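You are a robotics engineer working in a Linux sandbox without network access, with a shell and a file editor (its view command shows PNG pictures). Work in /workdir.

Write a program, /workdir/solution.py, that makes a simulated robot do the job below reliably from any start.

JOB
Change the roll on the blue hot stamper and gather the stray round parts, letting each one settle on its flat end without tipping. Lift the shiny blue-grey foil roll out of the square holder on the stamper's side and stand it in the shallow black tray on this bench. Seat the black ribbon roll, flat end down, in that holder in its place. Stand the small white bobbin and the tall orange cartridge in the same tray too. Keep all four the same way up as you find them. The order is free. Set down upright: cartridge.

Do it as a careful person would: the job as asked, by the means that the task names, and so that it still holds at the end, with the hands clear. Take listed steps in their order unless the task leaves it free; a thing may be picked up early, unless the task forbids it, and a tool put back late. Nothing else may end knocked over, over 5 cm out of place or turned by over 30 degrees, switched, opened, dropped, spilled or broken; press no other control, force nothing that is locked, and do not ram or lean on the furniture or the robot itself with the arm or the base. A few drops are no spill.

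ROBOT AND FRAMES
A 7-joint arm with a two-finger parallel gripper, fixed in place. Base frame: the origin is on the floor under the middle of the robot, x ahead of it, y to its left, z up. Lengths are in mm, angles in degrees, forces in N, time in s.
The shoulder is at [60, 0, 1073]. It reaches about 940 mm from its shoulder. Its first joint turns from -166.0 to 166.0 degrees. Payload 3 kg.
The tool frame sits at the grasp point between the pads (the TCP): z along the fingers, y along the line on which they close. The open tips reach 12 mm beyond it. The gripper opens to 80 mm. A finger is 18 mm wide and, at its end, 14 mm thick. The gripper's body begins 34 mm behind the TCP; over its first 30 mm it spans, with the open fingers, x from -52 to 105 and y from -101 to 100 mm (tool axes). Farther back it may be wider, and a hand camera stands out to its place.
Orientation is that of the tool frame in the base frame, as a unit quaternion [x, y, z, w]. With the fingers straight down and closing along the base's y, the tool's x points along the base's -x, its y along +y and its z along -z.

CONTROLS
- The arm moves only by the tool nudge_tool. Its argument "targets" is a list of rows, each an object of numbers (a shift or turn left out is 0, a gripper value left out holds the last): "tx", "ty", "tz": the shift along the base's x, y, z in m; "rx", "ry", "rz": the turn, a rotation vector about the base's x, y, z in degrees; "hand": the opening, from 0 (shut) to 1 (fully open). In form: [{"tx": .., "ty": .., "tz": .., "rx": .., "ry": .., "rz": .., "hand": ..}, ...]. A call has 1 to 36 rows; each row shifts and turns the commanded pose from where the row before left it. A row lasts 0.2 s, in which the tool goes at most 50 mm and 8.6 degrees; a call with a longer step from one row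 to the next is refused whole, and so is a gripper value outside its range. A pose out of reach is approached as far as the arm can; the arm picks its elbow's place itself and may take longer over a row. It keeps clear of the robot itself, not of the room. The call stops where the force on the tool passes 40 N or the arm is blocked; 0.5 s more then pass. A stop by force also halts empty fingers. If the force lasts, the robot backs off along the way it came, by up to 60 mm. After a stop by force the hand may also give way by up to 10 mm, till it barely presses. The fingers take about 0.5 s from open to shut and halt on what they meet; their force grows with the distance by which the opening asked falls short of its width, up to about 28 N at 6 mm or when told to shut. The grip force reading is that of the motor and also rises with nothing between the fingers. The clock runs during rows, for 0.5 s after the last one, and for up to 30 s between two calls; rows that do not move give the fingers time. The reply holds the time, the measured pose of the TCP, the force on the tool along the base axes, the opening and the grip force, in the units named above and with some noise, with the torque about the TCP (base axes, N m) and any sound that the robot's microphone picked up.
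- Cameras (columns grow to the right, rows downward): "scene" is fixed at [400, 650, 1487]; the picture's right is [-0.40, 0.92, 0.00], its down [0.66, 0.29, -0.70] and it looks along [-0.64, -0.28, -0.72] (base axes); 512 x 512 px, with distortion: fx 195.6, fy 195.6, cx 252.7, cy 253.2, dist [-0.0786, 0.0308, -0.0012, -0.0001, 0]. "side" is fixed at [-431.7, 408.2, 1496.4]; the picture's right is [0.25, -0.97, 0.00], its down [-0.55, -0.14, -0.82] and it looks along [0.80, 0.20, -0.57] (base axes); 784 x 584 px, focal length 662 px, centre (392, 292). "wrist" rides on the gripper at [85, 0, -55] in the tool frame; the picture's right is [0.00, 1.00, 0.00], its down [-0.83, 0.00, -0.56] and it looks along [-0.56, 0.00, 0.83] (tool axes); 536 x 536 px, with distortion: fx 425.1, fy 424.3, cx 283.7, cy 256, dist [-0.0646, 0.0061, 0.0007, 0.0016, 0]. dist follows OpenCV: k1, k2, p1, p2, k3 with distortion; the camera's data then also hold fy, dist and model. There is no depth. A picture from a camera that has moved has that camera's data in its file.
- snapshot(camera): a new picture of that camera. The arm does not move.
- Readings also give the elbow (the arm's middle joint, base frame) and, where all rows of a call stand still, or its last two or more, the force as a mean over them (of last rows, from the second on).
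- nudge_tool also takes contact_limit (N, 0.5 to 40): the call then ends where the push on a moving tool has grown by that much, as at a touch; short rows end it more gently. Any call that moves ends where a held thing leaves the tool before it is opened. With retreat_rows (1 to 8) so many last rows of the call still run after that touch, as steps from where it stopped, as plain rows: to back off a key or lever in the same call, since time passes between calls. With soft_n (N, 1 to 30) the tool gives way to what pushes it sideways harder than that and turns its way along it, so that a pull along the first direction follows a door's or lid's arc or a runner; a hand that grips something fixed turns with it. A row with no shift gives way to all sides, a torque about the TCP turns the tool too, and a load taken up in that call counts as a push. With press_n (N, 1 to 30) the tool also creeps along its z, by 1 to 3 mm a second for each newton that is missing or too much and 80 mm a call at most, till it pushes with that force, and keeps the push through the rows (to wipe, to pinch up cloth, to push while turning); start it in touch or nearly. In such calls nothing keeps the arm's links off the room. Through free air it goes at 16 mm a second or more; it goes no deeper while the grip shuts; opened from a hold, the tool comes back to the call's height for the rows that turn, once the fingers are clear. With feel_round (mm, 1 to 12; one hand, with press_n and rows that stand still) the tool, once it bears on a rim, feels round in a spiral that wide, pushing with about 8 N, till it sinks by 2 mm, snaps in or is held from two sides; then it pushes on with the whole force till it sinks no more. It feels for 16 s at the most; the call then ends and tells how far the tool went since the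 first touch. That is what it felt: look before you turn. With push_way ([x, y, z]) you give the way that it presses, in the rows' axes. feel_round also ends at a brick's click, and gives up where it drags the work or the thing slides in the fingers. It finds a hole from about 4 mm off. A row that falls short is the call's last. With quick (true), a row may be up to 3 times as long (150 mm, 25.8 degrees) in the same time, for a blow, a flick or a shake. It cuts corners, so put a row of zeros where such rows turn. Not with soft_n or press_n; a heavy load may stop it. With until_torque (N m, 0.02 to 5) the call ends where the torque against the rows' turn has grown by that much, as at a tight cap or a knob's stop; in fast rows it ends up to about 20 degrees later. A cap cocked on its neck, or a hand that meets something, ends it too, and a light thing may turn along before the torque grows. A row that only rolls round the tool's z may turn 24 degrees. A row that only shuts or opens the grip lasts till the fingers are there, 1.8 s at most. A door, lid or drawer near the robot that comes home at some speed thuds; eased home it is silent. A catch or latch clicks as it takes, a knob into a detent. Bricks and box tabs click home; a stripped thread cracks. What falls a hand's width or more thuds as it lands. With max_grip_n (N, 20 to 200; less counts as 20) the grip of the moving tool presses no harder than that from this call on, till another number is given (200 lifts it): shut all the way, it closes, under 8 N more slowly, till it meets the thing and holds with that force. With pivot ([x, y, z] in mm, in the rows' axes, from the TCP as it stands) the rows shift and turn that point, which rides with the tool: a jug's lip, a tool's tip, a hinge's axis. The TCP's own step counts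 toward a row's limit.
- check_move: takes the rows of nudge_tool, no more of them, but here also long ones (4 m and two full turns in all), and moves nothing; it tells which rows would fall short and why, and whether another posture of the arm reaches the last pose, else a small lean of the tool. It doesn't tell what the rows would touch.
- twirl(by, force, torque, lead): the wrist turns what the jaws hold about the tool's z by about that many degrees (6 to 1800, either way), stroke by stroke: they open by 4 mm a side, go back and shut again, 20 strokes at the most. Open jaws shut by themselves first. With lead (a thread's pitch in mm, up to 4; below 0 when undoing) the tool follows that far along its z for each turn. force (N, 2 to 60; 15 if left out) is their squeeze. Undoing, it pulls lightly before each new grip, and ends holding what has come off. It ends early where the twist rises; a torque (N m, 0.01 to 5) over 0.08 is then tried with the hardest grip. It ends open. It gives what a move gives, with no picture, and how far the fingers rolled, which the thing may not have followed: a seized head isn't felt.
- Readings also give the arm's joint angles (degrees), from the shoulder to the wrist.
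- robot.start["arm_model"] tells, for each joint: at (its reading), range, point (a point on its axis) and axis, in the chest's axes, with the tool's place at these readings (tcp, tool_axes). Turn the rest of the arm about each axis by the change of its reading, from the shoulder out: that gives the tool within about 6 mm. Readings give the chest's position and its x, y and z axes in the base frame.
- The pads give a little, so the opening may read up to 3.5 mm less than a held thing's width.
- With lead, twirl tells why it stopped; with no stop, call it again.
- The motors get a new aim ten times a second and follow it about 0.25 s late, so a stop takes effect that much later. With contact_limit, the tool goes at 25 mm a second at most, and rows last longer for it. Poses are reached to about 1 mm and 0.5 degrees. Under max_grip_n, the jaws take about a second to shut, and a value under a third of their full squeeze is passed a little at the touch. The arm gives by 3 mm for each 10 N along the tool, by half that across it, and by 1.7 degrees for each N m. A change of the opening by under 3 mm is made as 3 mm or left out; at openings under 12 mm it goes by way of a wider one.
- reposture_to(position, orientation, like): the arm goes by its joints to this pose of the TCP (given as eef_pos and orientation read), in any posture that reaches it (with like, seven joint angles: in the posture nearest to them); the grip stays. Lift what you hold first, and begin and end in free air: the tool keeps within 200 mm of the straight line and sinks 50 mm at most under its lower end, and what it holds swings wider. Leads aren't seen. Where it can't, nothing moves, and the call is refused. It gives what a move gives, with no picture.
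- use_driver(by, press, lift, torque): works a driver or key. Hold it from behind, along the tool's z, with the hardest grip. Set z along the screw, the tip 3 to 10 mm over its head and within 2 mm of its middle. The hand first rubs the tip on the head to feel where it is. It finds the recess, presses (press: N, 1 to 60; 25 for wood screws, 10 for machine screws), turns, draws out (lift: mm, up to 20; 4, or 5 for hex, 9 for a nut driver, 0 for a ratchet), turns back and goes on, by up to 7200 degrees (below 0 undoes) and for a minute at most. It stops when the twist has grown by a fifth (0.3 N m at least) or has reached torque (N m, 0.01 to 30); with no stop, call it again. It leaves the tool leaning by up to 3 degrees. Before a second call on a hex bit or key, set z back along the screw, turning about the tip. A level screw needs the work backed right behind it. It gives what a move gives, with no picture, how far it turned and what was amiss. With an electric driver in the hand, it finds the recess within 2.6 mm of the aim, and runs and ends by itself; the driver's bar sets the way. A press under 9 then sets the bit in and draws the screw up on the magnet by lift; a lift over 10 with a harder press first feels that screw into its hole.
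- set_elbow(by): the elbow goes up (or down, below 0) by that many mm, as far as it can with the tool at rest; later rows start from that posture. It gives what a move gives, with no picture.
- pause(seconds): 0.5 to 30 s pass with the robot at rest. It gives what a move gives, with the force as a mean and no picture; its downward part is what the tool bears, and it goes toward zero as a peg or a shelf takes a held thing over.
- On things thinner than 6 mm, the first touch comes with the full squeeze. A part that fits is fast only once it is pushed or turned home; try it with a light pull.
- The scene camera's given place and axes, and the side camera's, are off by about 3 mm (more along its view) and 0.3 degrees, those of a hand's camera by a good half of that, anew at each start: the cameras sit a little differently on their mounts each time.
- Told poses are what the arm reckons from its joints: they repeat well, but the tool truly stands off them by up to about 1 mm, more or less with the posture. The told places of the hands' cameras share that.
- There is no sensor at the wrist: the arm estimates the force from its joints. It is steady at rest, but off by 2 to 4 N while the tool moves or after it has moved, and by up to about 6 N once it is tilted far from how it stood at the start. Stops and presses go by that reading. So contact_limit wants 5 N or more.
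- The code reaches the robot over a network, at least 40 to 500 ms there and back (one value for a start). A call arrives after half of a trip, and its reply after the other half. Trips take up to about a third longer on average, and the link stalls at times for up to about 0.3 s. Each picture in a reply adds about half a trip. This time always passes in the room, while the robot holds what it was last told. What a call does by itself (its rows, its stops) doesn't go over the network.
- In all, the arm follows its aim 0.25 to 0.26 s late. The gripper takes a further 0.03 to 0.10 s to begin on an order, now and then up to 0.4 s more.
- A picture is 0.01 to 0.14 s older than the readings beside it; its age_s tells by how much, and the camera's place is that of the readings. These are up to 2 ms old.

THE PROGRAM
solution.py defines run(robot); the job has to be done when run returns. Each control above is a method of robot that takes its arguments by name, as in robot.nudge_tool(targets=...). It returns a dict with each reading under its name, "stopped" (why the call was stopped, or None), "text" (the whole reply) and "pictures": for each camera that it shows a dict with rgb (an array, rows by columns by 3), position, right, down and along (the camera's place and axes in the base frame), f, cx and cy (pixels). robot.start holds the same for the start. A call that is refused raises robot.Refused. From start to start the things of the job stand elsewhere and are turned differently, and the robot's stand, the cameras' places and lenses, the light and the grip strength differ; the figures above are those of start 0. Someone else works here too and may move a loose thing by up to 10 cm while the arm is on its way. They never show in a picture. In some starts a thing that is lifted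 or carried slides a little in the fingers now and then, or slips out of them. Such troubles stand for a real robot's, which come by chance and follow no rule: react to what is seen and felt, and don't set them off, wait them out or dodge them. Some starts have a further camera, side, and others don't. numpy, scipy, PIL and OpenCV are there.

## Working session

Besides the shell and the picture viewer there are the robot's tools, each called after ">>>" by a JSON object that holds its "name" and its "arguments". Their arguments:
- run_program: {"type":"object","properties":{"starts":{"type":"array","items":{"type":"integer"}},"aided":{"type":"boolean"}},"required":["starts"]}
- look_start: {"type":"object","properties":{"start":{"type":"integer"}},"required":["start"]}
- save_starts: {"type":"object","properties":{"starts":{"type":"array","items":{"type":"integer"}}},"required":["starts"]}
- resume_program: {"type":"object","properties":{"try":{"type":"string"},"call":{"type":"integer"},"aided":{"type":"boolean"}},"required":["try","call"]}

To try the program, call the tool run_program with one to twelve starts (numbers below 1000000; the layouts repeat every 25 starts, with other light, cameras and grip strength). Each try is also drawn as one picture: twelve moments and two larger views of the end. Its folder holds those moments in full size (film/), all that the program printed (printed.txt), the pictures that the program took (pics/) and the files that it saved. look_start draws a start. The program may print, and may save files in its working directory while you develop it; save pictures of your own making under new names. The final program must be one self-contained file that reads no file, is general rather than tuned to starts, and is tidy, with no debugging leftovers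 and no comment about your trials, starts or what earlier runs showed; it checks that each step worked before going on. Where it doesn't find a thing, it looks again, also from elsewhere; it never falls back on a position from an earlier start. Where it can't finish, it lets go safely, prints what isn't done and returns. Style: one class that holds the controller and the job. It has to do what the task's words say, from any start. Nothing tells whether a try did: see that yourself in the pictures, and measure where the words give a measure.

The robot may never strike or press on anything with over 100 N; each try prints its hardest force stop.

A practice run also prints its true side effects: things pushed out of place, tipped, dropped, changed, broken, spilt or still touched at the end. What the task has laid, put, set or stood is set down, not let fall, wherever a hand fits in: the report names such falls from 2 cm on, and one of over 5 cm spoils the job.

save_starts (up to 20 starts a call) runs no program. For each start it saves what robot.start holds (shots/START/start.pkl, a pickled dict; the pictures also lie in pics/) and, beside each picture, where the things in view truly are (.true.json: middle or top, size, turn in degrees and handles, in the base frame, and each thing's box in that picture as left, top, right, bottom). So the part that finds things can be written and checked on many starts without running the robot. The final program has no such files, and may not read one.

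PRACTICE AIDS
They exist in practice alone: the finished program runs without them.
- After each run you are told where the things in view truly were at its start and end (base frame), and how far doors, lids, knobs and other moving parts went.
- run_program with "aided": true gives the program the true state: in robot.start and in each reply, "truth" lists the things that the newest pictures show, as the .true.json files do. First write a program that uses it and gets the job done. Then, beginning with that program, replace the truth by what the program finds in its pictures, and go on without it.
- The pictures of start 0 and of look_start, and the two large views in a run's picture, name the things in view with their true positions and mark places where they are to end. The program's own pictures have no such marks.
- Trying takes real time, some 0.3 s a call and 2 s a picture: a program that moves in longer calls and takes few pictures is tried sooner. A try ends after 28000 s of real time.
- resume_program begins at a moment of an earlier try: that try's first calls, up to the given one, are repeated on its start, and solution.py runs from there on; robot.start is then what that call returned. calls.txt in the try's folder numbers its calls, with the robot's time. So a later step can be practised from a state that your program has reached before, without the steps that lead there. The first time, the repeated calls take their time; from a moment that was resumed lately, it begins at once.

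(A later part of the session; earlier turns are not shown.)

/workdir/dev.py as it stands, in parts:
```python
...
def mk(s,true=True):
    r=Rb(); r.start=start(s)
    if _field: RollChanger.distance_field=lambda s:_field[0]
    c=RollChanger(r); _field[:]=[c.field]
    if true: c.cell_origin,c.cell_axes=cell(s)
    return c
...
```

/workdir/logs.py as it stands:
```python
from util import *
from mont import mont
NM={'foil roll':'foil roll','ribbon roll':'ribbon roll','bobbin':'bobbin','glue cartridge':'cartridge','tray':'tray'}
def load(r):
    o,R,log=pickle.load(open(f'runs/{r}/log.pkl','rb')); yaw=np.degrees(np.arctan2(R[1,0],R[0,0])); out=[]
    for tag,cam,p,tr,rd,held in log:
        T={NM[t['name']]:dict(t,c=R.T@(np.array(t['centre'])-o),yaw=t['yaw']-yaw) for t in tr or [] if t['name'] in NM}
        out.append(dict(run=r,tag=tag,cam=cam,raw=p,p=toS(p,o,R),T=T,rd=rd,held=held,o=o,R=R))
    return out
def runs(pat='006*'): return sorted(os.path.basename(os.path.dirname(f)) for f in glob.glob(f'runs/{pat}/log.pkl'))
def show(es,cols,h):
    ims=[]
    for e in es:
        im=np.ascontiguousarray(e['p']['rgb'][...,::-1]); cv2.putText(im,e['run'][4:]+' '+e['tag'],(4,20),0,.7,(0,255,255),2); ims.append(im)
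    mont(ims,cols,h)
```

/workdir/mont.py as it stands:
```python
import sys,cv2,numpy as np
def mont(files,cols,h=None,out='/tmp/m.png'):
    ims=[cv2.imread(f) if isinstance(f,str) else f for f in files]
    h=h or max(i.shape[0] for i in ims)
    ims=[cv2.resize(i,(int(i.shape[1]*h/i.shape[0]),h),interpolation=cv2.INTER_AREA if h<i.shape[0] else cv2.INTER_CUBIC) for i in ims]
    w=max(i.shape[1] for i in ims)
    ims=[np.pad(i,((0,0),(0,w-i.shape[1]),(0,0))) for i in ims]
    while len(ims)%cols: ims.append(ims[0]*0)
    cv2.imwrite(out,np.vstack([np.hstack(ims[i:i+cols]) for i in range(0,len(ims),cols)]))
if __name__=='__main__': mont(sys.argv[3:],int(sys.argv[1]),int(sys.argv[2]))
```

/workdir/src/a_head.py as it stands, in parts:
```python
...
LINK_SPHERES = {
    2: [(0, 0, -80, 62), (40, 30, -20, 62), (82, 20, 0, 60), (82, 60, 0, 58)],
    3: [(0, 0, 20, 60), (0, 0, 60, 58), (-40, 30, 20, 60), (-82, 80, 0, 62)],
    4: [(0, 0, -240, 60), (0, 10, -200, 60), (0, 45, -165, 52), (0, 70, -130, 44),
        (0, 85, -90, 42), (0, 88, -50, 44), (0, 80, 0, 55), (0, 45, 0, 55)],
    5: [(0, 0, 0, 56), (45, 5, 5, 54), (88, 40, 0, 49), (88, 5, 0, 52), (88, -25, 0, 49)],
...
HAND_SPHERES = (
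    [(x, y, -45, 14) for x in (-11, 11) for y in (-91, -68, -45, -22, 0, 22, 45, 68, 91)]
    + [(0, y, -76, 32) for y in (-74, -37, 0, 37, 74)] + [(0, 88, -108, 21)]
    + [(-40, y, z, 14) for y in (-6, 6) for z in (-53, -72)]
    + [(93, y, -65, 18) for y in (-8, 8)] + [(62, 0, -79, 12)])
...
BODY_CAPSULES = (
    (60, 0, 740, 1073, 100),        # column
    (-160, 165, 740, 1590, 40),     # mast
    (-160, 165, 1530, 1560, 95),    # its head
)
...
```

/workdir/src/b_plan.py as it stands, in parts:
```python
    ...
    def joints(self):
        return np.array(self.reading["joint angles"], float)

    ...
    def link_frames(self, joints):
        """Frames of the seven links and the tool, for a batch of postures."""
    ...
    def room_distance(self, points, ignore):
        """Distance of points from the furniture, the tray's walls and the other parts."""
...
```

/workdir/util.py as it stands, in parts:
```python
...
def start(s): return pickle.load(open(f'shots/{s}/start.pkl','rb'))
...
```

```bash
cd /workdir; sed -n 275,348p src/b_plan.py; cat src/c_move.py; cat plantest.py
```

```text
            depth = np.array([len(way.poses) for way in tree])
            rank = np.array([way.cost + least[way.start] for way in tree])
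            branches = [tree[i] for i in self.favourites(rank - 1.5 * np.minimum(depth, done + 1),
                                                         2 * count)]
            roots = np.array([way.start for way in branches])
            picks = np.empty(2 * count, int)
            for root in np.unique(roots):
                picks[roots == root] = self.favourites(end_costs[root], (roots == root).sum())
            poses = np.array([way.poses[-1] for way in branches])
            joints = np.array([way.joints for way in branches])
            goals = self.unwound(ends[picks], poses, joints)
            targets = goals[:, 0].copy()
            targets[count:] = self.detours(poses[count:], targets[count:], hand.load is not None)
            each = hand if hand.load is None else hand._replace(load=hand.load[roots])
            costs, joints = self.rate(joints, np.stack([poses, targets], 1), 16, each,
                                      [len(way.poses) == 1 for way in branches])
            costs += [way.cost + 0.3 for way in branches]
            arrived = np.flatnonzero(np.isfinite(costs[:count]))
            if len(arrived):
                rest, joints[arrived] = self.rate(joints[arrived], goals[arrived], 5, last_hand)
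                costs[arrived] += rest + end_costs[roots[arrived], picks[arrived]]
            for i in np.flatnonzero(np.isfinite(costs)):
                onward = goals[i] if i < count else targets[i:i + 1]
                way = Way(costs[i], np.vstack([branches[i].poses, onward]), joints[i],
                          roots[i], picks[i])
                (found if i < count else tree).append(way)
        return sorted(found, key=lambda way: way.cost)

    def polish(self, way, hand, last_hand, count=60):
        """The way to set a load down, made cheaper by moving its free poses about."""
        free, end = way.poses[:-2], way.poses[-3:]
        while len(free) < 4:
            i = np.linalg.norm(np.diff(free[:, :3], axis=0), axis=1).argmax()
            free = np.insert(free, i + 1, (free[i] + free[i + 1]) / 2, 0)
        for size in np.geomspace(1, 0.15, 12):
            trials = np.repeat(free[None], count, 0)
            shape = trials[1:, 1:-1].shape
            trials[1:, 1:-1] += (size * self.random.normal(0, (45, 45, 35, 12, 2), shape)
                                 * (self.random.random(shape) < 0.4))
            costs, joints = self.rate(np.tile(self.joints(), (count, 1)), trials, 14, hand, True)
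            costs += self.rate(joints, np.repeat(end[None], count, 0), 3, last_hand)[0]
            free = trials[costs.argmin()]
        return way._replace(poses=np.vstack([free, end[1:]]))

    def here(self):
        return Way(0.0, self.pose()[None], self.joints(), 0, None)

    def is_clear(self, poses, hands):
        """Whether the way from here through the poses is safe, checked in fine steps."""
        joints, pose = self.joints()[None], self.pose()
        for i, (goal, hand) in enumerate(zip(poses, hands)):
            move = np.abs(goal - pose)
            steps = int(np.linalg.norm(move[:3]) / 5 + move[3:].sum() / 2) + 1
            cost, joints = self.rate(joints, np.array([[pose, goal]]), steps, hand, i == 0)
            if not np.isfinite(cost[0]):
                return False
            pose = goal
        return True

    def first_clear(self, ways, ends, hand, last_hand):
        """The first of the ways that stands a fine check."""
        last = ends.shape[1] - 1
        for way in ways[:12]:
            hands = [hand] * (len(way.poses) - 1 - last) + [last_hand] * last
            if self.is_clear(way.poses[1:], hands):
                return way
        raise Setback("no clear way")

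    def plan(self, ends, end_costs, hand, last_hand):
        """The best safe way from here through one of the ends."""
        ways = self.search([self.here()], ends, end_costs[None], hand, last_hand)
        return self.first_clear(ways, ends, hand, last_hand)

    # ------------------------------------------------------------------ grasps and places

    # ------------------------------------------------------------------ motion

    def nudge(self, rows, **options):
        try:
            self.reading = self.robot.nudge_tool(targets=rows, **options)
        except self.robot.Refused as refusal:
            raise Setback(f"a move was refused: {refusal}") from refusal
        return self.reading["stopped"]

    def rows_through(self, poses):
        """Rows that lead from the measured pose through tool poses."""
        points = np.vstack([self.pose()[:3], poses[:, :3]]) @ self.cell_axes.T
        axes = self.cell_axes @ np.concatenate([self.tool_rotation()[None], tool_axes(poses)])
        turns = Rotation.from_matrix(axes[1:] @ axes[:-1].swapaxes(1, 2)).as_rotvec(degrees=True)
        steps = np.c_[np.diff(points, axis=0) / 1000, turns]
        return [dict(zip(("tx", "ty", "tz", "rx", "ry", "rz"), step)) for step in steps.tolist()]

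    def near_pose(self, like):
        """The measured pose, with its azimuth counted like that of another."""
        pose = self.pose()
        pose[3] = like[3] + wrap(pose[3] - like[3])
        return pose

    def travel(self, poses):
        """Go from the first pose through the others, starting and ending each leg gently."""
        step, turn = (18, 4) if self.held else (30, 6)
        for start, goal in zip(poses, poses[1:]):
            start = self.near_pose(start)
            move = goal - start
            count = 1.57 * max(np.linalg.norm(move[:3]) / step, np.hypot(*move[3:]) / turn) + 1
            pieces = int(count // 35) + 1
            share = (1 - np.cos(np.linspace(0, np.pi, int(count / pieces) + 2)[1:, None])) / 2
            for piece in range(pieces):
                path = start + move * (piece + share) / pieces
                stopped = self.nudge(self.rows_through(path))
                self.check_hold()
                if stopped:
                    raise Setback(f"the arm was stopped: {stopped}")
                miss = self.near_pose(path[-1]) - path[-1]
                if np.linalg.norm(miss[:3]) > 4 or np.abs(miss[3:]).max() > 3:
                    raise Setback("the arm fell short")

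    def creep(self, goal, step, limit):
        """Go straight to a near pose in rows of this length; tell whether a touch ended it."""
        start = self.near_pose(goal)
        count = min(int(np.linalg.norm(goal[:3] - start[:3]) / step) + 1, 36)
        return bool(self.nudge(self.rows_through(np.linspace(start, goal, count + 1)[1:]),
                               contact_limit=limit))

    def set_opening(self, width, **options):
        self.nudge([{"hand": min(width / FULL_OPEN, 1.0)}], **options)

    def check_hold(self):
        """Make sure that the part that is carried is still between the fingers."""
        if self.held and (self.reading["grip_width"] < self.grip - 10
                          or "left the tool" in (self.reading.get("stopped") or "")):
            name, self.held = self.held, None
            middle, axis = self.held_pose()
            over_holder = np.linalg.norm(middle[:2]) < HOLDER[1]
            self.parts[name] = self.at_rest(name, middle * (1, 1, over_holder), axis)
            self.dropped.add(name)
            self.fallen.add(name)
            self.lose(name)
            self.unsure.update(PARTS, ["tray"])
            raise Setback(f"the {name} slipped out of the fingers")

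    def reposture(self):
        """Go by the joints, in short steps, to a plain posture in the open."""
        postures, _ = self.cautiously(self.plan_reposture, ())
        for start, goal in zip(postures, postures[1:]):
            for joints in np.linspace(start, goal, int(np.abs(goal - start).max() / 12) + 2)[1:]:
                tool = self.link_frames(joints[None])[0, 7]
                turn = Rotation.from_matrix(self.cell_axes @ tool[:3, :3])
                try:
                    self.reading = self.robot.reposture_to(
                        position=(self.cell_origin + self.cell_axes @ tool[:3, 3]).tolist(),
                        orientation=turn.as_quat().tolist(), like=joints.tolist())
                except self.robot.Refused as refusal:
                    raise Setback(f"a change of posture was refused: {refusal}") from refusal
                if self.reading["stopped"] or np.abs(self.joints() - joints).max() > 10:
                    raise Setback("the arm did not take the posture")

    def raise_elbow(self):
        rise = self.plan_elbow()
        if rise > 8:
            with suppress(self.robot.Refused):
                self.reading = self.robot.set_elbow(by=float(rise))
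from dev import *
def mkp(s):
    c=mk(s); T=truth(s); c.unsure=set(); c.missing=set()
    c.tray=np.r_[c.to_cell(T['tray']['centre'])[:2],T['tray']['yaw']-T['hot stamper foil holder']['yaw']]
    for m,n in NM.items():
        if n!='tray': c.parts[n]=(c.to_cell(T[m]['centre'])*(1,1,0)+UP*((963 if n[0]=='f' else 743)+PARTS[n].height/2),UP)
    c.holder=np.zeros(2); return c
def go(c,way):
    path=np.concatenate([np.linspace(a,b,30)[1:] for a,b in zip(way,way[1:])])
    q,F=c.follow(c.joints()[None],path[None]); F=F[0,-1,7]
    c.reading=dict(c.reading,**{'joint angles':q[0,-1],'eef_pos':c.cell_axes@F[:3,3]+c.cell_origin,'orientation':Rotation.from_matrix(c.cell_axes@F[:3,:3]).as_quat()})
def move(c):
    c.reading=dict(c.reading,grip_width=80); c.vain_eyes=[]; c.raise_elbow=lambda:0
    try: go(c,c.cautiously(c.plan_view,(np.array(OVERVIEW[0],float),OVERVIEW[1]))[0])
    except Setback: print('noview')
    act,n,w=c.choose(c.ready()); k=c.caution; go(c,w); g=w[-2]
    if act==c.roll:
        c.parts[n]=(c.parts[n][0]+(w[-1]-w[-2])[:3]/2,c.parts[n][1]); go(c,[w[-1],w[-1]+w[-3]-w[-2]]); return f' roll{k}/{g[4]:.0f}' 
    c.held,c.hold=n,c.hold_at(c.parts[n],g)
    try: (w2,foot),(_,place)=c.cautiously(c.plan_carry,*((n,p) for p in (GOALS[n],'bench','side')))
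    finally: c.held=None
    go(c,w2.poses); q=w2.poses[-2]; c.parts[n]=c.at_rest(n,q[:3]+tool_axes(q)@c.hold[0],tool_axes(q)@c.hold[1]); p=w2.poses[:-2]
    ft=[(q[:3]+tool_axes(q)@(c.hold[0]-c.hold[1]*PARTS[n].height/2))[2]-743 for q in p]
    return f' {n[:3]}>{place[0]}'+(f' C{k},{c.caution}' if min(k,c.caution)<1 else '')+f' l{g[4]:.0f}'+(f'>{q[4]:.0f}' if abs(q[4]-g[4])>1 else '')+' h'+','.join('%.0f'%f for f in ft[1:-1])+'|'
if __name__=='__main__':
  for s in eval(sys.argv[1]):
    c=mkp(s); t=time.time(); out=f'{s}:'
    for k in range(8):
        if not c.ready(): break
        try: out+=move(c)
        except Setback as e: out+=f' X({e})'
    print(out,'LEFT' if c.pending() else '',f'{time.time()-t:.0f}s',flush=True)
```

```bash
cd /workdir; cat src/g_look.py; cat src/h_job.py
```

```text
    # ------------------------------------------------------------------ keeping track

    def held_pose(self):
        middle, axis = self.hold
        return self.pose()[:3] + self.tool_rotation() @ middle, self.tool_rotation() @ axis

    def lose(self, name):
        self.unsure.add(name)
        self.missing.add(name)

    def confirm(self, name):
        self.unsure.discard(name)
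        self.missing.discard(name)

    def slide_in(self, view):
        """By how much the held part has clearly slid down, judged by the edges that lie across."""
        middle, axis = self.held_pose()
        ahead, drops = (grid.ravel() for grid in np.mgrid[-2:3, -12:42])
        middles = middle + np.outer(ahead, turn_z(self.pose()[3])[:, 0]) - np.outer(drops, UP)
        points, tangents, weights = self.outline(view, self.held, middles, 0 * middles + axis, 24)
        weights *= (1 - tangents[..., 2] ** 2) * self.in_picture(view, points)
        weights *= ~self.behind_fingers(view, points.reshape(-1, 3)).reshape(weights.shape)
        match = self.edge_match(view, points, tangents, 0.6)
        scores = (match * weights).sum(1) / (weights.sum(1) + 4)
        # The fingers close a little farther when a part has slid down to their tips.
        at_tips = self.reading["grip_width"] < self.grip - 0.7
        self.grip = self.reading["grip_width"]
        if at_tips:
            return drops[np.argmax(scores - (drops < 8))]
        clear = scores.max() > max(scores[abs(drops) < 3].max() + 0.12, 0.3)
        return drops[scores.argmax()] if clear else 0

    def follow_held(self, view):
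        """Take note where the held part has clearly slid or turned in the fingers."""
        name, (middle, axis) = self.held, self.held_pose()
        middle = middle - self.slide_in(view) * UP
        straight = self.fit_part(view, name, middle, axis, 2.5, 2.5)
        turned = self.fit_part(view, name, middle, axis, 7, 7, 18)
        if turned.edges > max(straight.edges + 0.2, 0.65):
            middle, axis = turned.middle, turned.axis
        self.parts[name] = (middle, axis)
        self.hold = self.hold_at(self.parts[name], self.pose())

    def follow_tray(self, view):
        """Check the tray's place, and search the picture for it if it is not there."""
        def is_good(fit):
            return fit and min(fit[1]) > 0.5 and fit[2] > 0.52

        if self.to_cell(view.eye)[2] < TRAY_TOP + 8:
            return  # its outline does not show from the level of its rim
        fit = None if self.tray is None else self.fit_tray(view, self.tray, 5)
        if fit and max(fit[1]) > 0.3 and fit[2] < 0.3:
            self.lose("tray")
        if "tray" in self.missing and not is_good(fit):
            fit = self.scan_tray(view)
        if is_good(fit):
            self.tray = fit[0] if "tray" in self.missing else (self.tray + fit[0]) / 2
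            self.confirm("tray")

    def at_rest(self, name, middle, axis):
        """The pose nearest to this one in which the part stands or lies on its floor."""
        floor = HOLDER_FLOOR if middle[2] > HOLDER[4] else self.floor_under(middle)
        if axis[2] > 0.7:
            return np.r_[middle[:2], floor + PARTS[name].height / 2], UP
        level_axis = np.r_[axis[:2] / np.hypot(*axis[:2]), 0]
        return np.r_[middle[:2], floor + PARTS[name].radius], level_axis

    def note(self, name, seen):
        """Record a sighting; a part that is all but at rest on a floor is taken to be so."""
        middle, axis = self.at_rest(name, seen.middle, seen.axis)
        resting = axis @ seen.axis > 0.993 and abs(middle - seen.middle)[2] < 6
        self.parts[name] = (middle, axis) if resting else (seen.middle, seen.axis)
        self.confirm(name)

    def refit(self, view, name, spread, may_lean):
        """The part near its known place: at rest on its floor, unless it clearly leans."""
        middle, axis = self.at_rest(name, *self.parts[name])
        seen = self.fit_part(view, name, middle, axis, spread, 4, 0 if axis[2] else 8)
        if may_lean and seen.edges < 0.75:
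            leaning = self.fit_part(view, name, *self.parts[name], spread, 12, 22)
            if leaning.edges > max(seen.edges + 0.15, 0.6):
                return leaning
        return seen

    def follow_part(self, view, name, wanted):
        """Check that a part is where it was; tell whether it was seen there."""
        middle, axis = self.parts[name]
        if self.part_match(view, name, middle[None], axis[None], 1)[0][0] < 0.5:
            return False
        seen = self.refit(view, name, 7, wanted or 0 != axis[2] != 1)
        sight = self.to_cell(view.eye) - middle
        steep = sight[2] > 0.7 * np.linalg.norm(sight)
        if seen.edges > max(0.42, 0.67 - 0.4 * seen.colour):
            news = name in self.unsure or np.linalg.norm((seen.middle - middle)[:2]) > 3
            if wanted or (steep and news):
                self.note(name, seen)
            return True
        if seen.share > 0.6 and (seen.edges < 0.25 or seen.colour < 0.4 or steep):
            self.lose(name)
        return False

    def search_part(self, view, name):
        """Search the picture for a part; one that was seen before may also have fallen over."""
        sightings = self.scan_part(view, name)
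        if name in self.parts:
            sightings += [*self.scan_part(view, name, lying=True), self.refit(view, name, 15, True)]
        others = [other for other in self.parts if other not in self.missing]
        sightings = [seen for seen in sightings
                     if seen.share > 0.6 and seen.edges > 0.5 and seen.colour > 0.62
                     and seen.edges + seen.colour > 1.3
                     and all(self.part_distance(other, seen.middle[None]) > 8 for other in others)]
        if not sightings:
            return False
        seen = max(sightings, key=lambda seen: seen.edges + seen.colour + 0.1 * seen.axis[2])
        if name != "cartridge" and seen.axis[2] < 0.3:
            # Both ends look alike: the top points as it did, or the way that the part toppled.
            middle, axis = self.parts[name]
            hint = seen.middle - middle if axis[2] > 0.7 else axis
            seen = seen._replace(axis=seen.axis * np.copysign(1, seen.axis @ hint))
        self.note(name, seen)
        return True

    def take_in(self, view, wanted=None):
        """Bring what is known up to date; tell whether the wanted part was seen."""
        if self.held:
            self.parts[self.held] = self.held_pose()
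            self.follow_held(view)
        self.follow_tray(view)
        seen = {name for name in list(self.parts)
                if name != self.held and self.follow_part(view, name, name == wanted)}
        seen |= {name for name in reversed(PARTS)
                 if name in self.missing - seen and self.search_part(view, name)}
        return wanted in seen

    def look(self, wanted=None):
        return self.take_in(self.snapshot(), wanted)

    def view_from(self, target, distance):
        """Aim the hand's camera at a point and take a picture; None if there is no way to."""
        try:
            poses, _ = self.cautiously(self.plan_view, (np.array(target, float), distance))
            self.travel(poses)
        except Setback as setback:
            print(f"Setback on the way to a look: {setback}.")
            return None
        if not self.held and self.reading["grip_width"] < FULL_OPEN - 5:
            self.set_opening(FULL_OPEN)
        view = self.snapshot()
        self.vain_eyes.append(self.to_cell(view.eye))
        return view

    def overview(self):
        """A picture of the bench from above; an arm that can't get there changes its posture."""
        for _ in range(3):
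            view = self.view_from(*OVERVIEW) or self.view_from(*OVERVIEW)
            if view:
                return view
            try:
                self.reposture()
            except Setback as setback:
                print(f"Setback: {setback}.")
        raise Setback("the arm cannot get to where it sees the bench")

    def inspect(self, spot, wanted=None):
        view = self.view_from(*spot)
        if view:
            self.take_in(view, wanted)

    def survey(self):
        """Look over the bench, and then from elsewhere, till all things have been seen."""
        self.vain_eyes = []
        if self.held:
            self.inspect(((*self.tray[:2], BENCH_Z), 340))
        else:
            self.take_in(self.overview())
        for name in 2 * list(self.parts):
            if name in self.unsure:
                self.inspect((self.parts[name][0], 280), name)
        self.missing |= self.unsure
        for spot in (*SEARCH_VIEWS, OVERVIEW):
            if self.unsure:
                self.inspect(spot)

    # ------------------------------------------------------------------ the job

    def in_holder(self, name):
        return name in self.parts and np.linalg.norm(self.parts[name][0] - HOLDER[5] * UP) < 45

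    def is_done(self, name):
        if name not in self.parts or self.tray is None or name in {self.held, *self.fallen}:
            return False
        middle, axis = self.parts[name]
        foot = middle[2] - PARTS[name].height / 2
        if GOALS[name] == "holder":
            return axis[2] == 1 and self.in_holder(name) and abs(foot - HOLDER_FLOOR) < 1
        return axis[2] == 1 and self.fits_in_tray(name, middle) and abs(foot - TRAY_FLOOR) < 1

    def pending(self):
        return [name for name in GOALS if not self.is_done(name)]

    def ready(self):
        """The parts that can be moved now, those with the fewest setbacks first."""
        names = [name for name in self.pending()
                 if name not in self.unsure and self.setbacks[name] < MOST_SETBACKS
                 and "tray" not in self.unsure
                 and not (GOALS[name] == "holder" and self.in_holder("foil roll"))]
        return sorted(names, key=lambda name: self.setbacks[name] // 3)

    def choose(self, names):
        """What to do with which part, and the way to it.

        A part goes straight to its goal if it can. Else it is stood or laid in a better place,
        or rolled out of a corner.
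        """
        moves = [(name, GOALS[name]) for name in names] + [(name, "bench") for name in names]
        lying = [name for name in names if self.parts[name][1][2] < 0.7]
        try:
            way, (name, *_) = self.cautiously(
                self.plan_fetch,
                *((name, place, depth) for name, place in moves
                  for depth in (PARTS[name].depth, *SHALLOW_DEPTHS)),
                *((name, "side", None) for name in lying))
            return self.fetch, name, way.poses
        except Setback:
            if not lying:
                raise
        way, (name,) = self.cautiously(self.plan_roll, *((name,) for name in lying))
        return self.roll, name, way.poses

    def still_clear(self, poses, hand):
        """Whether a planned way, from its present pose on, still keeps a part of its margins."""
        planned, self.caution = self.caution, max(self.caution - 0.7, -0.2)
        poses = np.array(poses)
        poses[:, 3] += self.pose()[3] - self.near_pose(poses[0])[3]
        clear = self.is_clear(poses[1:], [hand] * len(poses))
        self.caution = planned
        return clear

    def close_in(self, name, poses):
        """Go on to a planned grasp in stages, following the part; return the poses as corrected."""
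        for stage, share in enumerate((0.55, 0.85, 1.0, 1.0)):
            before, axis = self.parts[name]
            seen = self.look(name)
            if name in self.unsure or not (seen or stage):
                self.unsure.add(name)
                raise Setback(f"the {name} is not where it was")
            shift = self.parts[name][0] - before
            if np.linalg.norm(shift) > 12 or axis @ self.parts[name][1] < 0.985:
                raise Setback(f"the {name} has moved")
            if stage and np.linalg.norm(shift) < 3:
                self.parts[name], shift = (before, axis), np.zeros(3)
            if self.holder is None and self.in_holder(name):
                self.holder = self.parts[name][0][:2]
            poses = shifted(poses, shift)
            goal = poses[0] + share * (poses[1] - poses[0])
            if stage == 3 and not shift.any():
                break
            if not self.still_clear([poses[0], goal, poses[1]], self.reaching(name)):
                raise Setback(f"the way to the {name} is too tight")
            if self.creep(goal, 5, 9):
                self.bad_grasps.append(poses[1])
                raise Setback(f"the hand met something on its way to the {name}")
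        return poses

    def fetch(self, name, poses):
        """Take the part and lift it clear; put it back if the grip has become poor."""
        self.set_opening(self.reaching(name).opening)
        try:
            self.travel(poses[:-2])
        except Setback:
            self.bad_grasps.append(poses[-2])
            raise
        try:
            before, grasp, lifted = self.close_in(name, poses[-3:])
            self.set_opening(0, max_grip_n=GRIP_FORCE)
            placing = self.parts[name]
            hold = self.hold_at(placing, self.pose())
            width = PARTS[name].height if hold[1][1] else 2 * PARTS[name].radius
            if not -6 < self.reading["grip_width"] - width < 3:
                self.set_opening(self.reaching(name).opening)
                self.bad_grasps.append(grasp)
                self.unsure.add(name)
                raise Setback(f"the fingers missed the {name}")
        except Setback:
            self.creep(poses[-3], 5, 12)
            raise
        self.held, self.hold, self.grip = name, hold, self.reading["grip_width"]
        self.creep(lifted, 4, 20)
        self.check_hold()
        self.look()
        if np.linalg.norm(self.hold[0] - hold[0]) > 6 and self.setbacks[name] < MOST_SETBACKS - 4:
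            self.creep(grasp, 1.5, 6)
            self.check_hold()
            self.let_go(placing, before)
            raise Setback(f"the {name} slid in the fingers and was put back")

    def roll(self, name, poses):
        """Press lightly on a lying part with the fingertips and draw them across it."""
        middle, axis = self.parts[name]
        stroke = (poses[-1] - poses[-2])[:3]
        self.set_opening(self.reaching(name).opening)
        self.travel(poses[:-2])
        seen = self.look(name)
        shift = (self.parts[name][0] - middle) * (1, 1, 0)
        self.unsure.add(name)
        if not seen or np.linalg.norm(shift) > 8:
            raise Setback(f"the {name} is not where it was")
        self.set_opening(0, max_grip_n=GRIP_FORCE)
        touched = (self.creep(shifted(poses[-2], shift + 6 * UP), 4, 8)
                   or self.creep(shifted(poses[-2], shift - 8 * UP), 1.0, 6))
        if touched and self.pose()[2] < poses[-2][2] + 5:
            self.nudge([{"tz": -0.001}])
            self.creep(shifted(self.pose(), stroke), 2, 20)
            self.parts[name] = (middle + shift + stroke / 2, axis)
        self.creep(shifted(self.pose(), (poses[-3] - poses[-2])[:3]), 5, 20)

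    def spot_is_good(self, name, place, foot):
        if place == "holder":
            return True
        in_tray = "tray" not in self.unsure and self.fits_in_tray(name, foot, TRAY_WALL + 3)
        return self.gaps(name, foot[None, :2])[0] > 3 and (in_tray or place != "tray")

    def let_down(self, name, place, foot):
        """Lower the held part till it bears on the floor of its place; return the way back out."""
        if place == "holder" and self.holder_misses:
            foot = foot + turn_z(135.0 * self.holder_misses) @ (3, 0, 0)
        for last in (False, True):
            self.look()
            azimuth = self.pose()[3]
            hover, down, away = self.setting_down(name, place, self.hold, [foot], [azimuth])[0]
            if not self.spot_is_good(name, place, foot):
                raise Setback(f"the place for the {name} has changed")
            if not self.still_clear([hover, down, away], self.releasing(name)):
                raise Setback(f"the way down for the {name} is too tight")
            if last:
                break
            self.creep(shifted(down, 18 * UP), 3, 8)
            self.check_hold()
        touched = self.creep(shifted(down, -9 * UP), 1.0, 6)
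        self.check_hold()
        if not touched or self.pose()[2] - down[2] > (8 if place == "holder" else 12):
            self.holder_misses += place == "holder"
            self.creep(hover, 4, 20)
            raise Setback(f"the {name} did not come to rest on its place")
        return away

    def deliver(self, places):
        """Carry the held part to the first of the places that can be reached, and set it down."""
        name = self.held
        (way, foot), (_, place) = self.cautiously(self.plan_carry,
                                                  *((name, place) for place in places))
        route = way.poses[:-2]
        self.travel(route[:2])
        for i in range(2, len(route)):
            self.look()
            if not self.still_clear(route[i - 1:], self.hand_now()):
                raise Setback(f"the way for the {name} is no longer clear")
            self.travel(route[i - 1:i + 1])
        away = self.let_down(name, place, foot)
        self.fallen.discard(name)
        self.let_go(self.at_rest(name, *self.held_pose()), away)
        self.look(name)

    def let_go(self, placing, away):
        """Open the fingers and draw them back."""
        name, self.held = self.held, None
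        self.parts[name] = placing
        self.unsure.add(name)
        self.set_opening(self.releasing(name).opening)
        self.creep(away, 5, 12)

    def let_go_anyhow(self):
        """Set the held part down on the bench, or failing that on whatever is under it."""
        try:
            self.deliver(("bench", "side", "tray"))
        except Setback:
            for _ in range(6):
                if not self.held or self.creep(shifted(self.pose(), -60 * UP), 2, 6):
                    break
            if self.held:
                self.let_go(self.held_pose(), backed_off(self.pose(), 50))

    def step(self):
        """Move one part, or go on with the one that is held, and then look round."""
        names = [self.held] if self.held else self.ready()
        try:
            if not self.held:
                self.raise_elbow()
                action, name, poses = self.choose(names)
                names = [name]
                action(name, poses)
            if self.held:
                self.deliver((GOALS[self.held], "bench", "side"))
            self.setbacks[names[0]] += not self.is_done(names[0])
        except Setback as setback:
            print(f"Setback: {setback}.")
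            for name in names:
                self.setbacks[name] += 1
            if self.held and self.setbacks[self.held] >= MOST_SETBACKS - 2:
                self.let_go_anyhow()
        if not self.held or "tray" in self.unsure:
            self.survey()

    def work(self):
        """Move parts till a last look at all of them shows nothing more that can be done."""
        self.find_cell()
        if self.unsure:
            self.survey()
        checked = False
        for _ in range(MOST_STEPS):
            if self.held or self.ready():
                self.step()
                checked = False
            elif checked:
                break
            else:
                self.unsure.update(PARTS, ["tray"])
                self.survey()
                checked = True

    def shortcoming(self, name):
        """What is not done or not sure about a part, if anything."""
        if not self.is_done(name):
            return f"Not done: the {name} has not been set in the {GOALS[name]}."
        if name in self.unsure:
            return f"Not sure: the {name} was set in the {GOALS[name]} but not seen there again."
        if name in self.dropped and name != "cartridge":
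            return (f"Not sure: the {name} stands in the {GOALS[name]}, but it fell on the way "
                    "and its ends look alike, so it may be the other way up.")
        return None

    def run(self):
        try:
            self.work()
        except (Setback, self.robot.Refused) as reason:
            print(f"Stopped: {reason}.")
        if self.held:
            with suppress(Setback, self.robot.Refused):
                self.let_go_anyhow()
        print("\n".join(filter(None, map(self.shortcoming, GOALS)))
              or "Done: the ribbon roll is in the holder and the other three stand in the tray.")
```

```bash
cd /workdir; cat dev.py; cat > mastdiag.py <<'E'
from plantest import *
np.set_printoptions(suppress=True,precision=0,linewidth=170)
for s in eval(sys.argv[1]):
    c=mk(s); F=c.link_frames(c.joints()[None])[0]
    print(s,'q',c.joints(),'tcp',c.robot.start['eef_pos'],'elbow',c.robot.start['elbow'],'sh',c.shoulder)
    for link,sp in [*LINK_SPHERES.items(),(7,HAND_SPHERES)]:
        sp=np.array(sp,float); P=sp[:,:3]@F[link,:3,:3].T+F[link,:3,3]; B=P@c.cell_axes.T+c.cell_origin
        for p,b,r in zip(P,B,sp[:,3]):
            d=[np.sqrt((b[0]-x)**2+(b[1]-y)**2+(b[2]-np.clip(b[2],lo,hi))**2)-R-r for x,y,lo,hi,R in BODY_CAPSULES]
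            room=c.room_distance(p[None].astype(np.float32),None)[0]-r
            if min(d)<16 or room<16: print('   link',link,b,r,'caps',np.array(d),'room',round(room))
E
OMP_NUM_THREADS=1 python3 mastdiag.py '[64,1012,1014,1039,1060,1087,1089]'
```

```text
import sys,time
from logs import *
PARTSRC=sorted(glob.glob('src/[a-z]_*.py'))
exec(compile(''.join(open(f).read() for f in PARTSRC),'sol','exec'))
np.set_printoptions(suppress=True,precision=1,linewidth=170)
class Rb: pass
_field=[]
def mk(s,true=True):
    r=Rb(); r.start=start(s)
    if _field: RollChanger.distance_field=lambda s:_field[0]
    c=RollChanger(r); _field[:]=[c.field]
    if true: c.cell_origin,c.cell_axes=cell(s)
    return c
def edgeim(v,rgb):
    m=np.clip(np.linalg.norm(v.edges[0],axis=-1),0,1)[...,None]
    return (rgb[...,::-1]*0.35*(1-m)+255*m).astype('u1')
COL=dict(green=(0,160,0),blue=(255,0,0),tan=(90,130,170),orange=(0,140,255),white=(255,255,255),black=(0,0,0))
def colim(v):
    im=np.full(v.edges[0].shape[:2]+(3,),(150,0,150),'u1')
    for k in ('black','green','blue','white','tan','orange'): im[v.colours[k]>.5]=COL[k]
    return im
def calib(c):
    c.reading=c.robot.start; c.camera_shift,c.camera_turn=np.zeros(3),np.eye(3)
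    return c.calibrate(c.make_view(c.robot.start['pictures']['wrist'],'wrist'))
def runviews(r,tags=None):
    s=int(r.split('start')[1]); c=mk(s); calib(c)
    for e in load(r):
        if e['cam']=='wrist' and (tags is None or e['tag'].split()[0] in tags):
            c.reading=e['rd']; c.held=e['held']; yield c,c.make_view(e['raw'],'wrist'),e
def startviews(ss):
    for s in ss:
        c=mk(s); calib(c); yield c,c.make_view(c.robot.start['pictures']['wrist'],'wrist'),None
64 q [ 36. -45.  68. 105.  41.  94. 101.] tcp [-289.5, 389.5, 1200.0] elbow [-149.0, -57.9, 1317.0] sh [  60.   -0. 1073.]
   link 4 [-246.  105. 1392.] 60.0 caps [295.   5.  18.] room 213
1012 q [ 35. -45.  69. 107.  41.  92.  98.] tcp [-271.7, 402.5, 1184.6] elbow [-149.8, -55.0, 1317.0] sh [  60.   -0. 1073.]
   link 4 [-224.   78. 1384.] 60.0 caps [268.   8.  27.] room 218
   link 4 [-240.  116. 1385.] 60.0 caps [288.  -6.  18.] room 217
1014 q [ 35. -44.  68. 106.  41.  93.  99.] tcp [-272.4, 401.8, 1193.1] elbow [-147.9, -53.0, 1319.0] sh [  60.    0. 1073.]
   link 4 [-222.   78. 1389.] 60.0 caps [271.   7.  22.] room 215
   link 4 [-238.  116. 1391.] 60.0 caps [291.  -7.  12.] room 214
1039 q [ 64. -32.  18. 116.  10.  95.  80.] tcp [60.1, 378.1, 1287.4] elbow [-8.9, -80.9, 1381.9] sh [  60.    0. 1073.]
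   link 4 [ -29.  138. 1481.] 52.0 caps [288.  42.  -4.] room 185
   link 4 [ -47.  177. 1484.] 44.0 caps [316.  29. -17.] room 193
   link 4 [ -55.  218. 1487.] 42.0 caps [340.  36. -12.] room 194
   link 4 [ -51.  258. 1490.] 44.0 caps [359.  60.  10.] room 175
   link 5 [  60.  378. 1535.] 49.0 caps [448. 218. 163.] room 1
   link 5 [  60.  378. 1500.] 52.0 caps [418. 215. 161.] room 12
1060 q [ 42. -42.  49. 106.  31. 102.  91.] tcp [-153.8, 380.3, 1287.9] elbow [-106.7, -68.1, 1345.0] sh [  60.    0. 1073.]
   link 4 [-151.   58. 1444.] 60.0 caps [271.   8. -17.] room 189
   link 4 [-161.   97. 1453.] 60.0 caps [290. -32. -52.] room 186
   link 4 [-197.  131. 1460.] 52.0 caps [330. -42. -61.] room 191
   link 4 [-222.  165. 1467.] 44.0 caps [368. -22. -51.] room 197
   link 4 [-237.  204. 1476.] 42.0 caps [398.   4. -35.] room 197
   link 4 [-241.  243. 1484.] 44.0 caps [420.  28. -18.] room 193
   link 4 [-233.  292. 1495.] 55.0 caps [436.  51.   0.] room 179
   link 4 [-198.  292. 1495.] 55.0 caps [419.  38. -13.] room 179
   link 5 [-153.  292. 1495.] 56.0 caps [400.  32. -19.] room 178
1087 q [ 52. -40.  49. 115.  29.  93.  95.] tcp [-167.2, 375.1, 1238.0] elbow [-88.0, -87.1, 1351.0] sh [  60.    0. 1073.]
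   link 4 [-139.   49. 1432.] 60.0 caps [253.  18.  -1.] room 194
   link 4 [-152.   88. 1434.] 60.0 caps [268. -22. -31.] room 193
   link 4 [-190.  119. 1436.] 52.0 caps [305. -37. -38.] room 200
   link 4 [-218.  152. 1438.] 44.0 caps [339. -24. -29.] room 208
   link 4 [-236.  191. 1440.] 42.0 caps [367.  -1. -16.] room 209
   link 4 [-243.  230. 1443.] 44.0 caps [386.  21.  -2.] room 206
   link 4 [-239.  281. 1446.] 55.0 caps [399.  45.  14.] room 194
   link 4 [-204.  284. 1445.] 55.0 caps [383.  32.   2.] room 194
   link 5 [-159.  287. 1445.] 56.0 caps [363.  26.  -2.] room 183
1089 q [ 54. -43.  51. 113.  32.  96. 100.] tcp [-222.8, 341.2, 1242.9] elbow [-95.0, -105.9, 1340.1] sh [  60.   -0. 1073.]
   link 4 [-180.   57. 1429.] 60.0 caps [273.   9.  -6.] room 195
   link 4 [-221.   85. 1433.] 52.0 caps [312.   8.  -7.] room 202
   link 4 [-252.  115. 1436.] 44.0 caps [348.  21.   1.] room 208
   link 4 [-274.  151. 1440.] 42.0 caps [377.  33.   8.] room 209
   link 4 [-284.  190. 1445.] 44.0 caps [397.  43.  14.] room 205
   link 4 [-251.  247. 1450.] 55.0 caps [392.  27.  -4.] room 192
   link 5 [-207.  255. 1450.] 56.0 caps [371.   5. -22.] room 191
   link 5 [-210.  300. 1455.] 54.0 caps [402.  50.  13.] room 191
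```

```bash
cd /workdir; ls shots/1060 shots/1060/pics shots/1087/pics shots/1089/pics; python3 -c "
import json
for s in (1060,1087,1089,1012,1014,1039):
    d=json.load(open(f'shots/{s}/pics/000_scene.json')); print(s,d)
"; cat runs/023_start64/dbg.txt | head -60
```

```text
shots/1060:
pics
start.pkl

shots/1060/pics:
000_scene.json
000_scene.png
000_scene.true.json
000_side.json
000_side.png
000_side.true.json
000_wrist.json
000_wrist.png
000_wrist.true.json

shots/1087/pics:
000_scene.json
000_scene.png
000_scene.true.json
000_side.json
000_side.png
000_side.true.json
000_wrist.json
000_wrist.png
000_wrist.true.json

shots/1089/pics:
000_scene.json
000_scene.png
000_scene.true.json
000_side.json
000_side.png
000_side.true.json
000_wrist.json
000_wrist.png
000_wrist.true.json
1060 {'position': [400.0, 650.0, 1487.0], 'right': [-0.151, 0.9885, 0.0], 'down': [0.7276, 0.1112, -0.6769], 'along': [-0.6691, -0.1022, -0.7361], 'f': 195.6, 'cx': 252.7, 'cy': 253.2, 'fy': 195.6, 'dist': [-0.0786, 0.0308, -0.0012, -0.0001, 0], 'model': 'radial', 'age_s': 0.088}
1087 {'position': [220.0, 650.0, 1487.0], 'right': [-0.4135, 0.9105, 0.0], 'down': [0.6807, 0.3091, -0.6642], 'along': [-0.6047, -0.2746, -0.7476], 'f': 195.6, 'cx': 252.7, 'cy': 253.2, 'fy': 195.6, 'dist': [-0.0786, 0.0308, -0.0012, -0.0001, 0], 'model': 'radial', 'age_s': 0.106}
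1089 {'position': [50.0, 500.0, 1327.0], 'right': [0.5309, 0.8474, 0.0], 'down': [0.8112, -0.5082, -0.2892], 'along': [-0.2451, 0.1536, -0.9573], 'f': 195.6, 'cx': 252.7, 'cy': 253.2, 'fy': 195.6, 'dist': [-0.0786, 0.0308, -0.0012, -0.0001, 0], 'model': 'radial', 'age_s': 0.054}
1012 {'position': [220.0, 650.0, 1487.0], 'right': [-0.7347, 0.6784, 0.0], 'down': [0.5555, 0.6015, -0.5742], 'along': [-0.3895, -0.4218, -0.8187], 'f': 195.6, 'cx': 252.7, 'cy': 253.2, 'fy': 195.6, 'dist': [-0.0786, 0.0308, -0.0012, -0.0001, 0], 'model': 'radial', 'age_s': 0.014}
1014 {'position': [220.0, 500.0, 1487.0], 'right': [0.2384, 0.9712, 0.0], 'down': [0.7974, -0.1957, -0.5709], 'along': [-0.5544, 0.1361, -0.821], 'f': 198.1, 'cx': 252.7, 'cy': 253.2, 'fy': 198.1, 'dist': [-0.0786, 0.0308, -0.0012, -0.0001, 0], 'model': 'radial', 'age_s': 0.137}
1039 {'position': [400.0, -500.0, 1487.0], 'right': [0.9967, 0.0813, 0.0], 'down': [0.0171, -0.2091, -0.9777], 'along': [-0.0795, 0.9745, -0.2098], 'f': 240.2, 'cx': 252.7, 'cy': 253.2, 'fy': 240.2, 'dist': [-0.0786, 0.0308, -0.0012, -0.0001, 0], 'model': 'radial', 'age_s': 0.023}
Setback on the way to a look: no clear way.
Setback on the way to a look: no clear way.
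plan plan_reposture () 0.6
40.1 pic0 find_cell [ 212.9  -71.3 1169.6 -150.   -33.8] F[-1.4, 1.6, -0.5] w80.0 
43.7 pic1 find_cell [  83.3    0.7 1153.  -179.9  -49.8] F[-2.0, 0.3, 1.5] w80.0 
    False unsure ['bob!', 'car!', 'rib!', 'tra!']  foi=1.1 tra=? rib=? bob=? car=? 
    False unsure ['bob!']  foi=1.1 tra=0.8 rib=2.6 bob=? car=2.5 
    False unsure []  foi=1.1 tra=2.6 rib=2.6 bob=6.3 car=2.5 
plan plan_fetch ('bobbin', 'tray', 12.0) 0.6
69.0 pic2 close_in [ 444.2 -241.2  808.3   89.7  -20. ] F[-0.4, -0.4, 0.5] w61.0 
    True unsure []  foi=1.1 tra=2.6 rib=2.6 bob=0.3 car=2.5 
71.7 pic3 close_in [ 437.8 -231.8  782.2   90.2  -19.9] F[-1.6, 1.1, 0.4] w61.0 
    True unsure []  foi=1.1 tra=2.6 rib=2.6 bob=0.3 car=2.5 
73.8 pic4 close_in [ 437.2 -227.4  770.2   89.7  -20. ] F[-0.6, 0.1, 1.1] w61.0 
    False unsure []  foi=1.1 tra=2.6 rib=2.6 bob=0.3 car=2.5 
75.5 pic5 close_in [ 437.6 -224.7  762.6   90.2  -19.9] F[-0.9, 0.4, 0.4] w61.0 
    False unsure []  foi=1.1 tra=2.6 rib=2.6 bob=0.3 car=2.5 
79.5 pic6 fetch [ 438.3 -224.9  782.9   89.7  -19.9] F[-0.5, 0.2, -0.6] w38.8 
    False unsure []  foi=1.1 tra=2.6 rib=2.6 bob=0.8 car=2.5 
plan plan_carry ('bobbin', 'tray') 1.0
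84.2 stop [ 389.3 -240.3  794.7   89.7  -20. ] F[-1.3, -0.8, 1.3] w0.0 stopped in row 6: the held thing left the tool; the commanded pose is now the measured one
Setback: the bobbin slipped out of the fingers.
91.8 pic7 survey [ 180.3 -128.1 1169.9   89.8  -34.1] F[-0.3, -0.6, 1.2] w80.0 
    False unsure ['foi', 'rib']  foi=1.1 tra=1.0 rib=2.6 bob=2.0 car=1.6 
97.3 pic8 survey [  31.8  -18.4 1169.6  149.8  -33.7] F[-1.1, 0.9, -0.4] w80.0 
    True unsure ['rib']  foi=1.5 tra=1.5 rib=2.6 bob=2.0 car=1.6 
110.7 pic9 survey [ 377.2 -270.   950.1  -45.1  -33.6] F[1.2, 0.1, 1.1] w80.0 
    True unsure []  foi=1.5 tra=1.5 rib=1.2 bob=1.5 car=1.6 
plan plan_fetch ('bobbin', 'tray', 12.0) 0.6
121.8 pic10 close_in [ 396.2 -243.8  810.3   70.   -15.3] F[0.4, -0.3, 0.6] w61.0 
    True unsure []  foi=1.5 tra=1.5 rib=1.2 bob=0.4 car=1.6 
124.6 pic11 close_in [ 396.7 -237.4  783.7   70.   -15.3] F[0.2, -0.2, 0.7] w61.0 
    True unsure []  foi=1.5 tra=1.5 rib=1.2 bob=0.6 car=1.6 
126.7 pic12 close_in [ 399.2 -234.7  769.5   69.9  -14.8] F[0.4, -0.1, 0.8] w61.0 
    True unsure []  foi=1.5 tra=1.5 rib=1.2 bob=0.6 car=1.6 
128.5 pic13 close_in [ 398.7 -232.3  763.1   70.   -14.8] F[-0.2, 0.6, 0.8] w61.0 
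    True unsure []  foi=1.5 tra=1.5 rib=1.2 bob=0.6 car=1.6 
132.6 pic14 fetch [ 399.2 -232.9  782.5   70.   -14.8] F[-1.0, -0.2, -0.9] w39.8 
    False unsure []  foi=1.5 tra=1.5 rib=1.2 bob=0.5 car=1.6 
plan plan_carry ('bobbin', 'tray') 1.0
137.2 pic15 deliver [ 366.9 -242.3  799.6   69.9  -15.2] F[-0.8, -0.8, 0.1] w39.8 
    False unsure []  foi=1.5 tra=1.5 rib=1.2 bob=0.9 car=1.6 
141.4 pic16 deliver [ 251.5 -259.2  807.5   77.   -14.8] F[0.0, 0.4, 1.7] w39.8 
    False unsure []  foi=1.5 tra=1.5 rib=1.2 bob=0.9 car=1.6 
144.6 pic17 let_down [ 194.5 -285.9  798.3   80.   -14.8] F[-0.5, -0.5, 1.1] w39.8 
    False unsure []  foi=1.5 tra=1.5 rib=1.2 bob=0.9 car=1.6 
147.3 pic18 let_down [ 194.4 -286.2  785.8   79.9  -14.8] F[0.1, -0.3, 1.3] w39.8 
    False unsure []  foi=1.5 tra=1.5 rib=1.2 bob=0.6 car=1.6 
153.7 stop [ 193.7 -285.6  767.6   80.   -14.8] F[-0.1, 0.1, 2.3] w39.8 stopped in row 23: the force on the tool changed by as much as was asked; the commanded po
158.6 pic19 deliver [ 192.1 -301.4  844.    80.   -14.8] F[-0.8, 0.6, 0.5] w50.8 
    True unsure []  foi=1.5 tra=1.5 rib=1.2 bob=0.8 car=1.6 
165.9 pic20 survey [ 169.9 -127.  1170.1   75.1  -33.8] F[-0.1, 0.4, -0.3] w79.8 
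    False unsure []  foi=1.5 tra=1.1 rib=1.2 bob=0.8 car=1.6 
plan plan_fetch ('foil roll', 'tray', 10.5) 1.0
177.7 pic21 close_in [  39.1  -22.2 1057.7  -29.8   35.3] F[-0.5, -0.1, 1.5] w79.8 
    True unsure []  foi=0.6 tra=1.1 rib=1.2 bob=0.8 car=1.6 
181.3 pic22 close_in [  16.3   -9.7 1021.9  -29.9   35. ] F[-0.6, 0.4, 0.5] w79.8 
    True unsure []  foi=1.2 tra=1.1 rib=1.2 bob=0.8 car=1.6 
183.9 pic23 close_in [   4.    -2.6 1002.2  -29.8   35. ] F[-0.6, -0.2, 0.2] w79.8 
    True unsure []  foi=1.5 tra=1.1 rib=1.2 bob=0.8 car=1.6 
```

```bash
cd /workdir; python3 mont.py 3 560 shots/1060/pics/000_scene.png shots/1087/pics/000_scene.png shots/1039/pics/000_scene.png shots/1060/pics/000_side.png shots/1087/pics/000_side.png shots/1089/pics/000_side.png; python3 -c "
import json
for s in (1060,1087,1089,1012,1014,1039,0,64):
  try:
    d=json.load(open(f'shots/{s}/pics/000_side.json')); print(s,d)
  except Exception as e: print(s,e)
"
```

```text
1060 {'position': [528.5, 842.9, 1728.3], 'right': [-0.4596, 0.8881, 0.0], 'down': [0.7108, 0.3678, -0.5996], 'along': [-0.5325, -0.2756, -0.8003], 'f': 501.7, 'cx': 392.0, 'cy': 292.0, 'age_s': 0.097}
1087 {'position': [405.7, 26.8, 1699.5], 'right': [0.7715, 0.6362, 0.0], 'down': [0.4815, -0.5839, -0.6536], 'along': [-0.4159, 0.5043, -0.7568], 'f': 535.6, 'cx': 392.0, 'cy': 292.0, 'age_s': 0.104}
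1089 {'position': [397.7, 914.9, 1756.1], 'right': [-0.5657, 0.8246, 0.0], 'down': [0.6732, 0.4618, -0.5776], 'along': [-0.4763, -0.3267, -0.8163], 'f': 545.1, 'cx': 392.0, 'cy': 292.0, 'age_s': 0.11}
1012 {'position': [659.9, -180.6, 1902.4], 'right': [0.7153, 0.6988, 0.0], 'down': [0.517, -0.5291, -0.6729], 'along': [-0.4702, 0.4813, -0.7397], 'f': 802.3, 'cx': 392.0, 'cy': 292.0, 'age_s': 0.035}
1014 {'position': [267.0, 1151.2, 1644.7], 'right': [-0.9244, 0.3815, 0.0], 'down': [0.2822, 0.6837, -0.673], 'along': [-0.2568, -0.6221, -0.7396], 'f': 607.7, 'cx': 392.0, 'cy': 292.0, 'age_s': 0.121}
1039 {'position': [267.2, 1058.0, 1722.0], 'right': [-0.9054, 0.4245, 0.0], 'down': [0.3434, 0.7324, -0.588], 'along': [-0.2496, -0.5324, -0.8089], 'f': 570.1, 'cx': 392.0, 'cy': 292.0, 'age_s': 0.027}
0 {'position': [-431.7, 408.2, 1496.4], 'right': [0.247, -0.969, 0.0], 'down': [-0.5497, -0.1401, -0.8235], 'along': [0.798, 0.2034, -0.5673], 'f': 661.7, 'cx': 392.0, 'cy': 292.0, 'age_s': 0.092}
64 {'position': [369.0, 109.9, 1737.2], 'right': [0.7419, 0.6706, 0.0], 'down': [0.5189, -0.5741, -0.6333], 'along': [-0.4247, 0.4698, -0.7739], 'f': 586.8, 'cx': 392.0, 'cy': 292.0, 'age_s': 0.084}
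```

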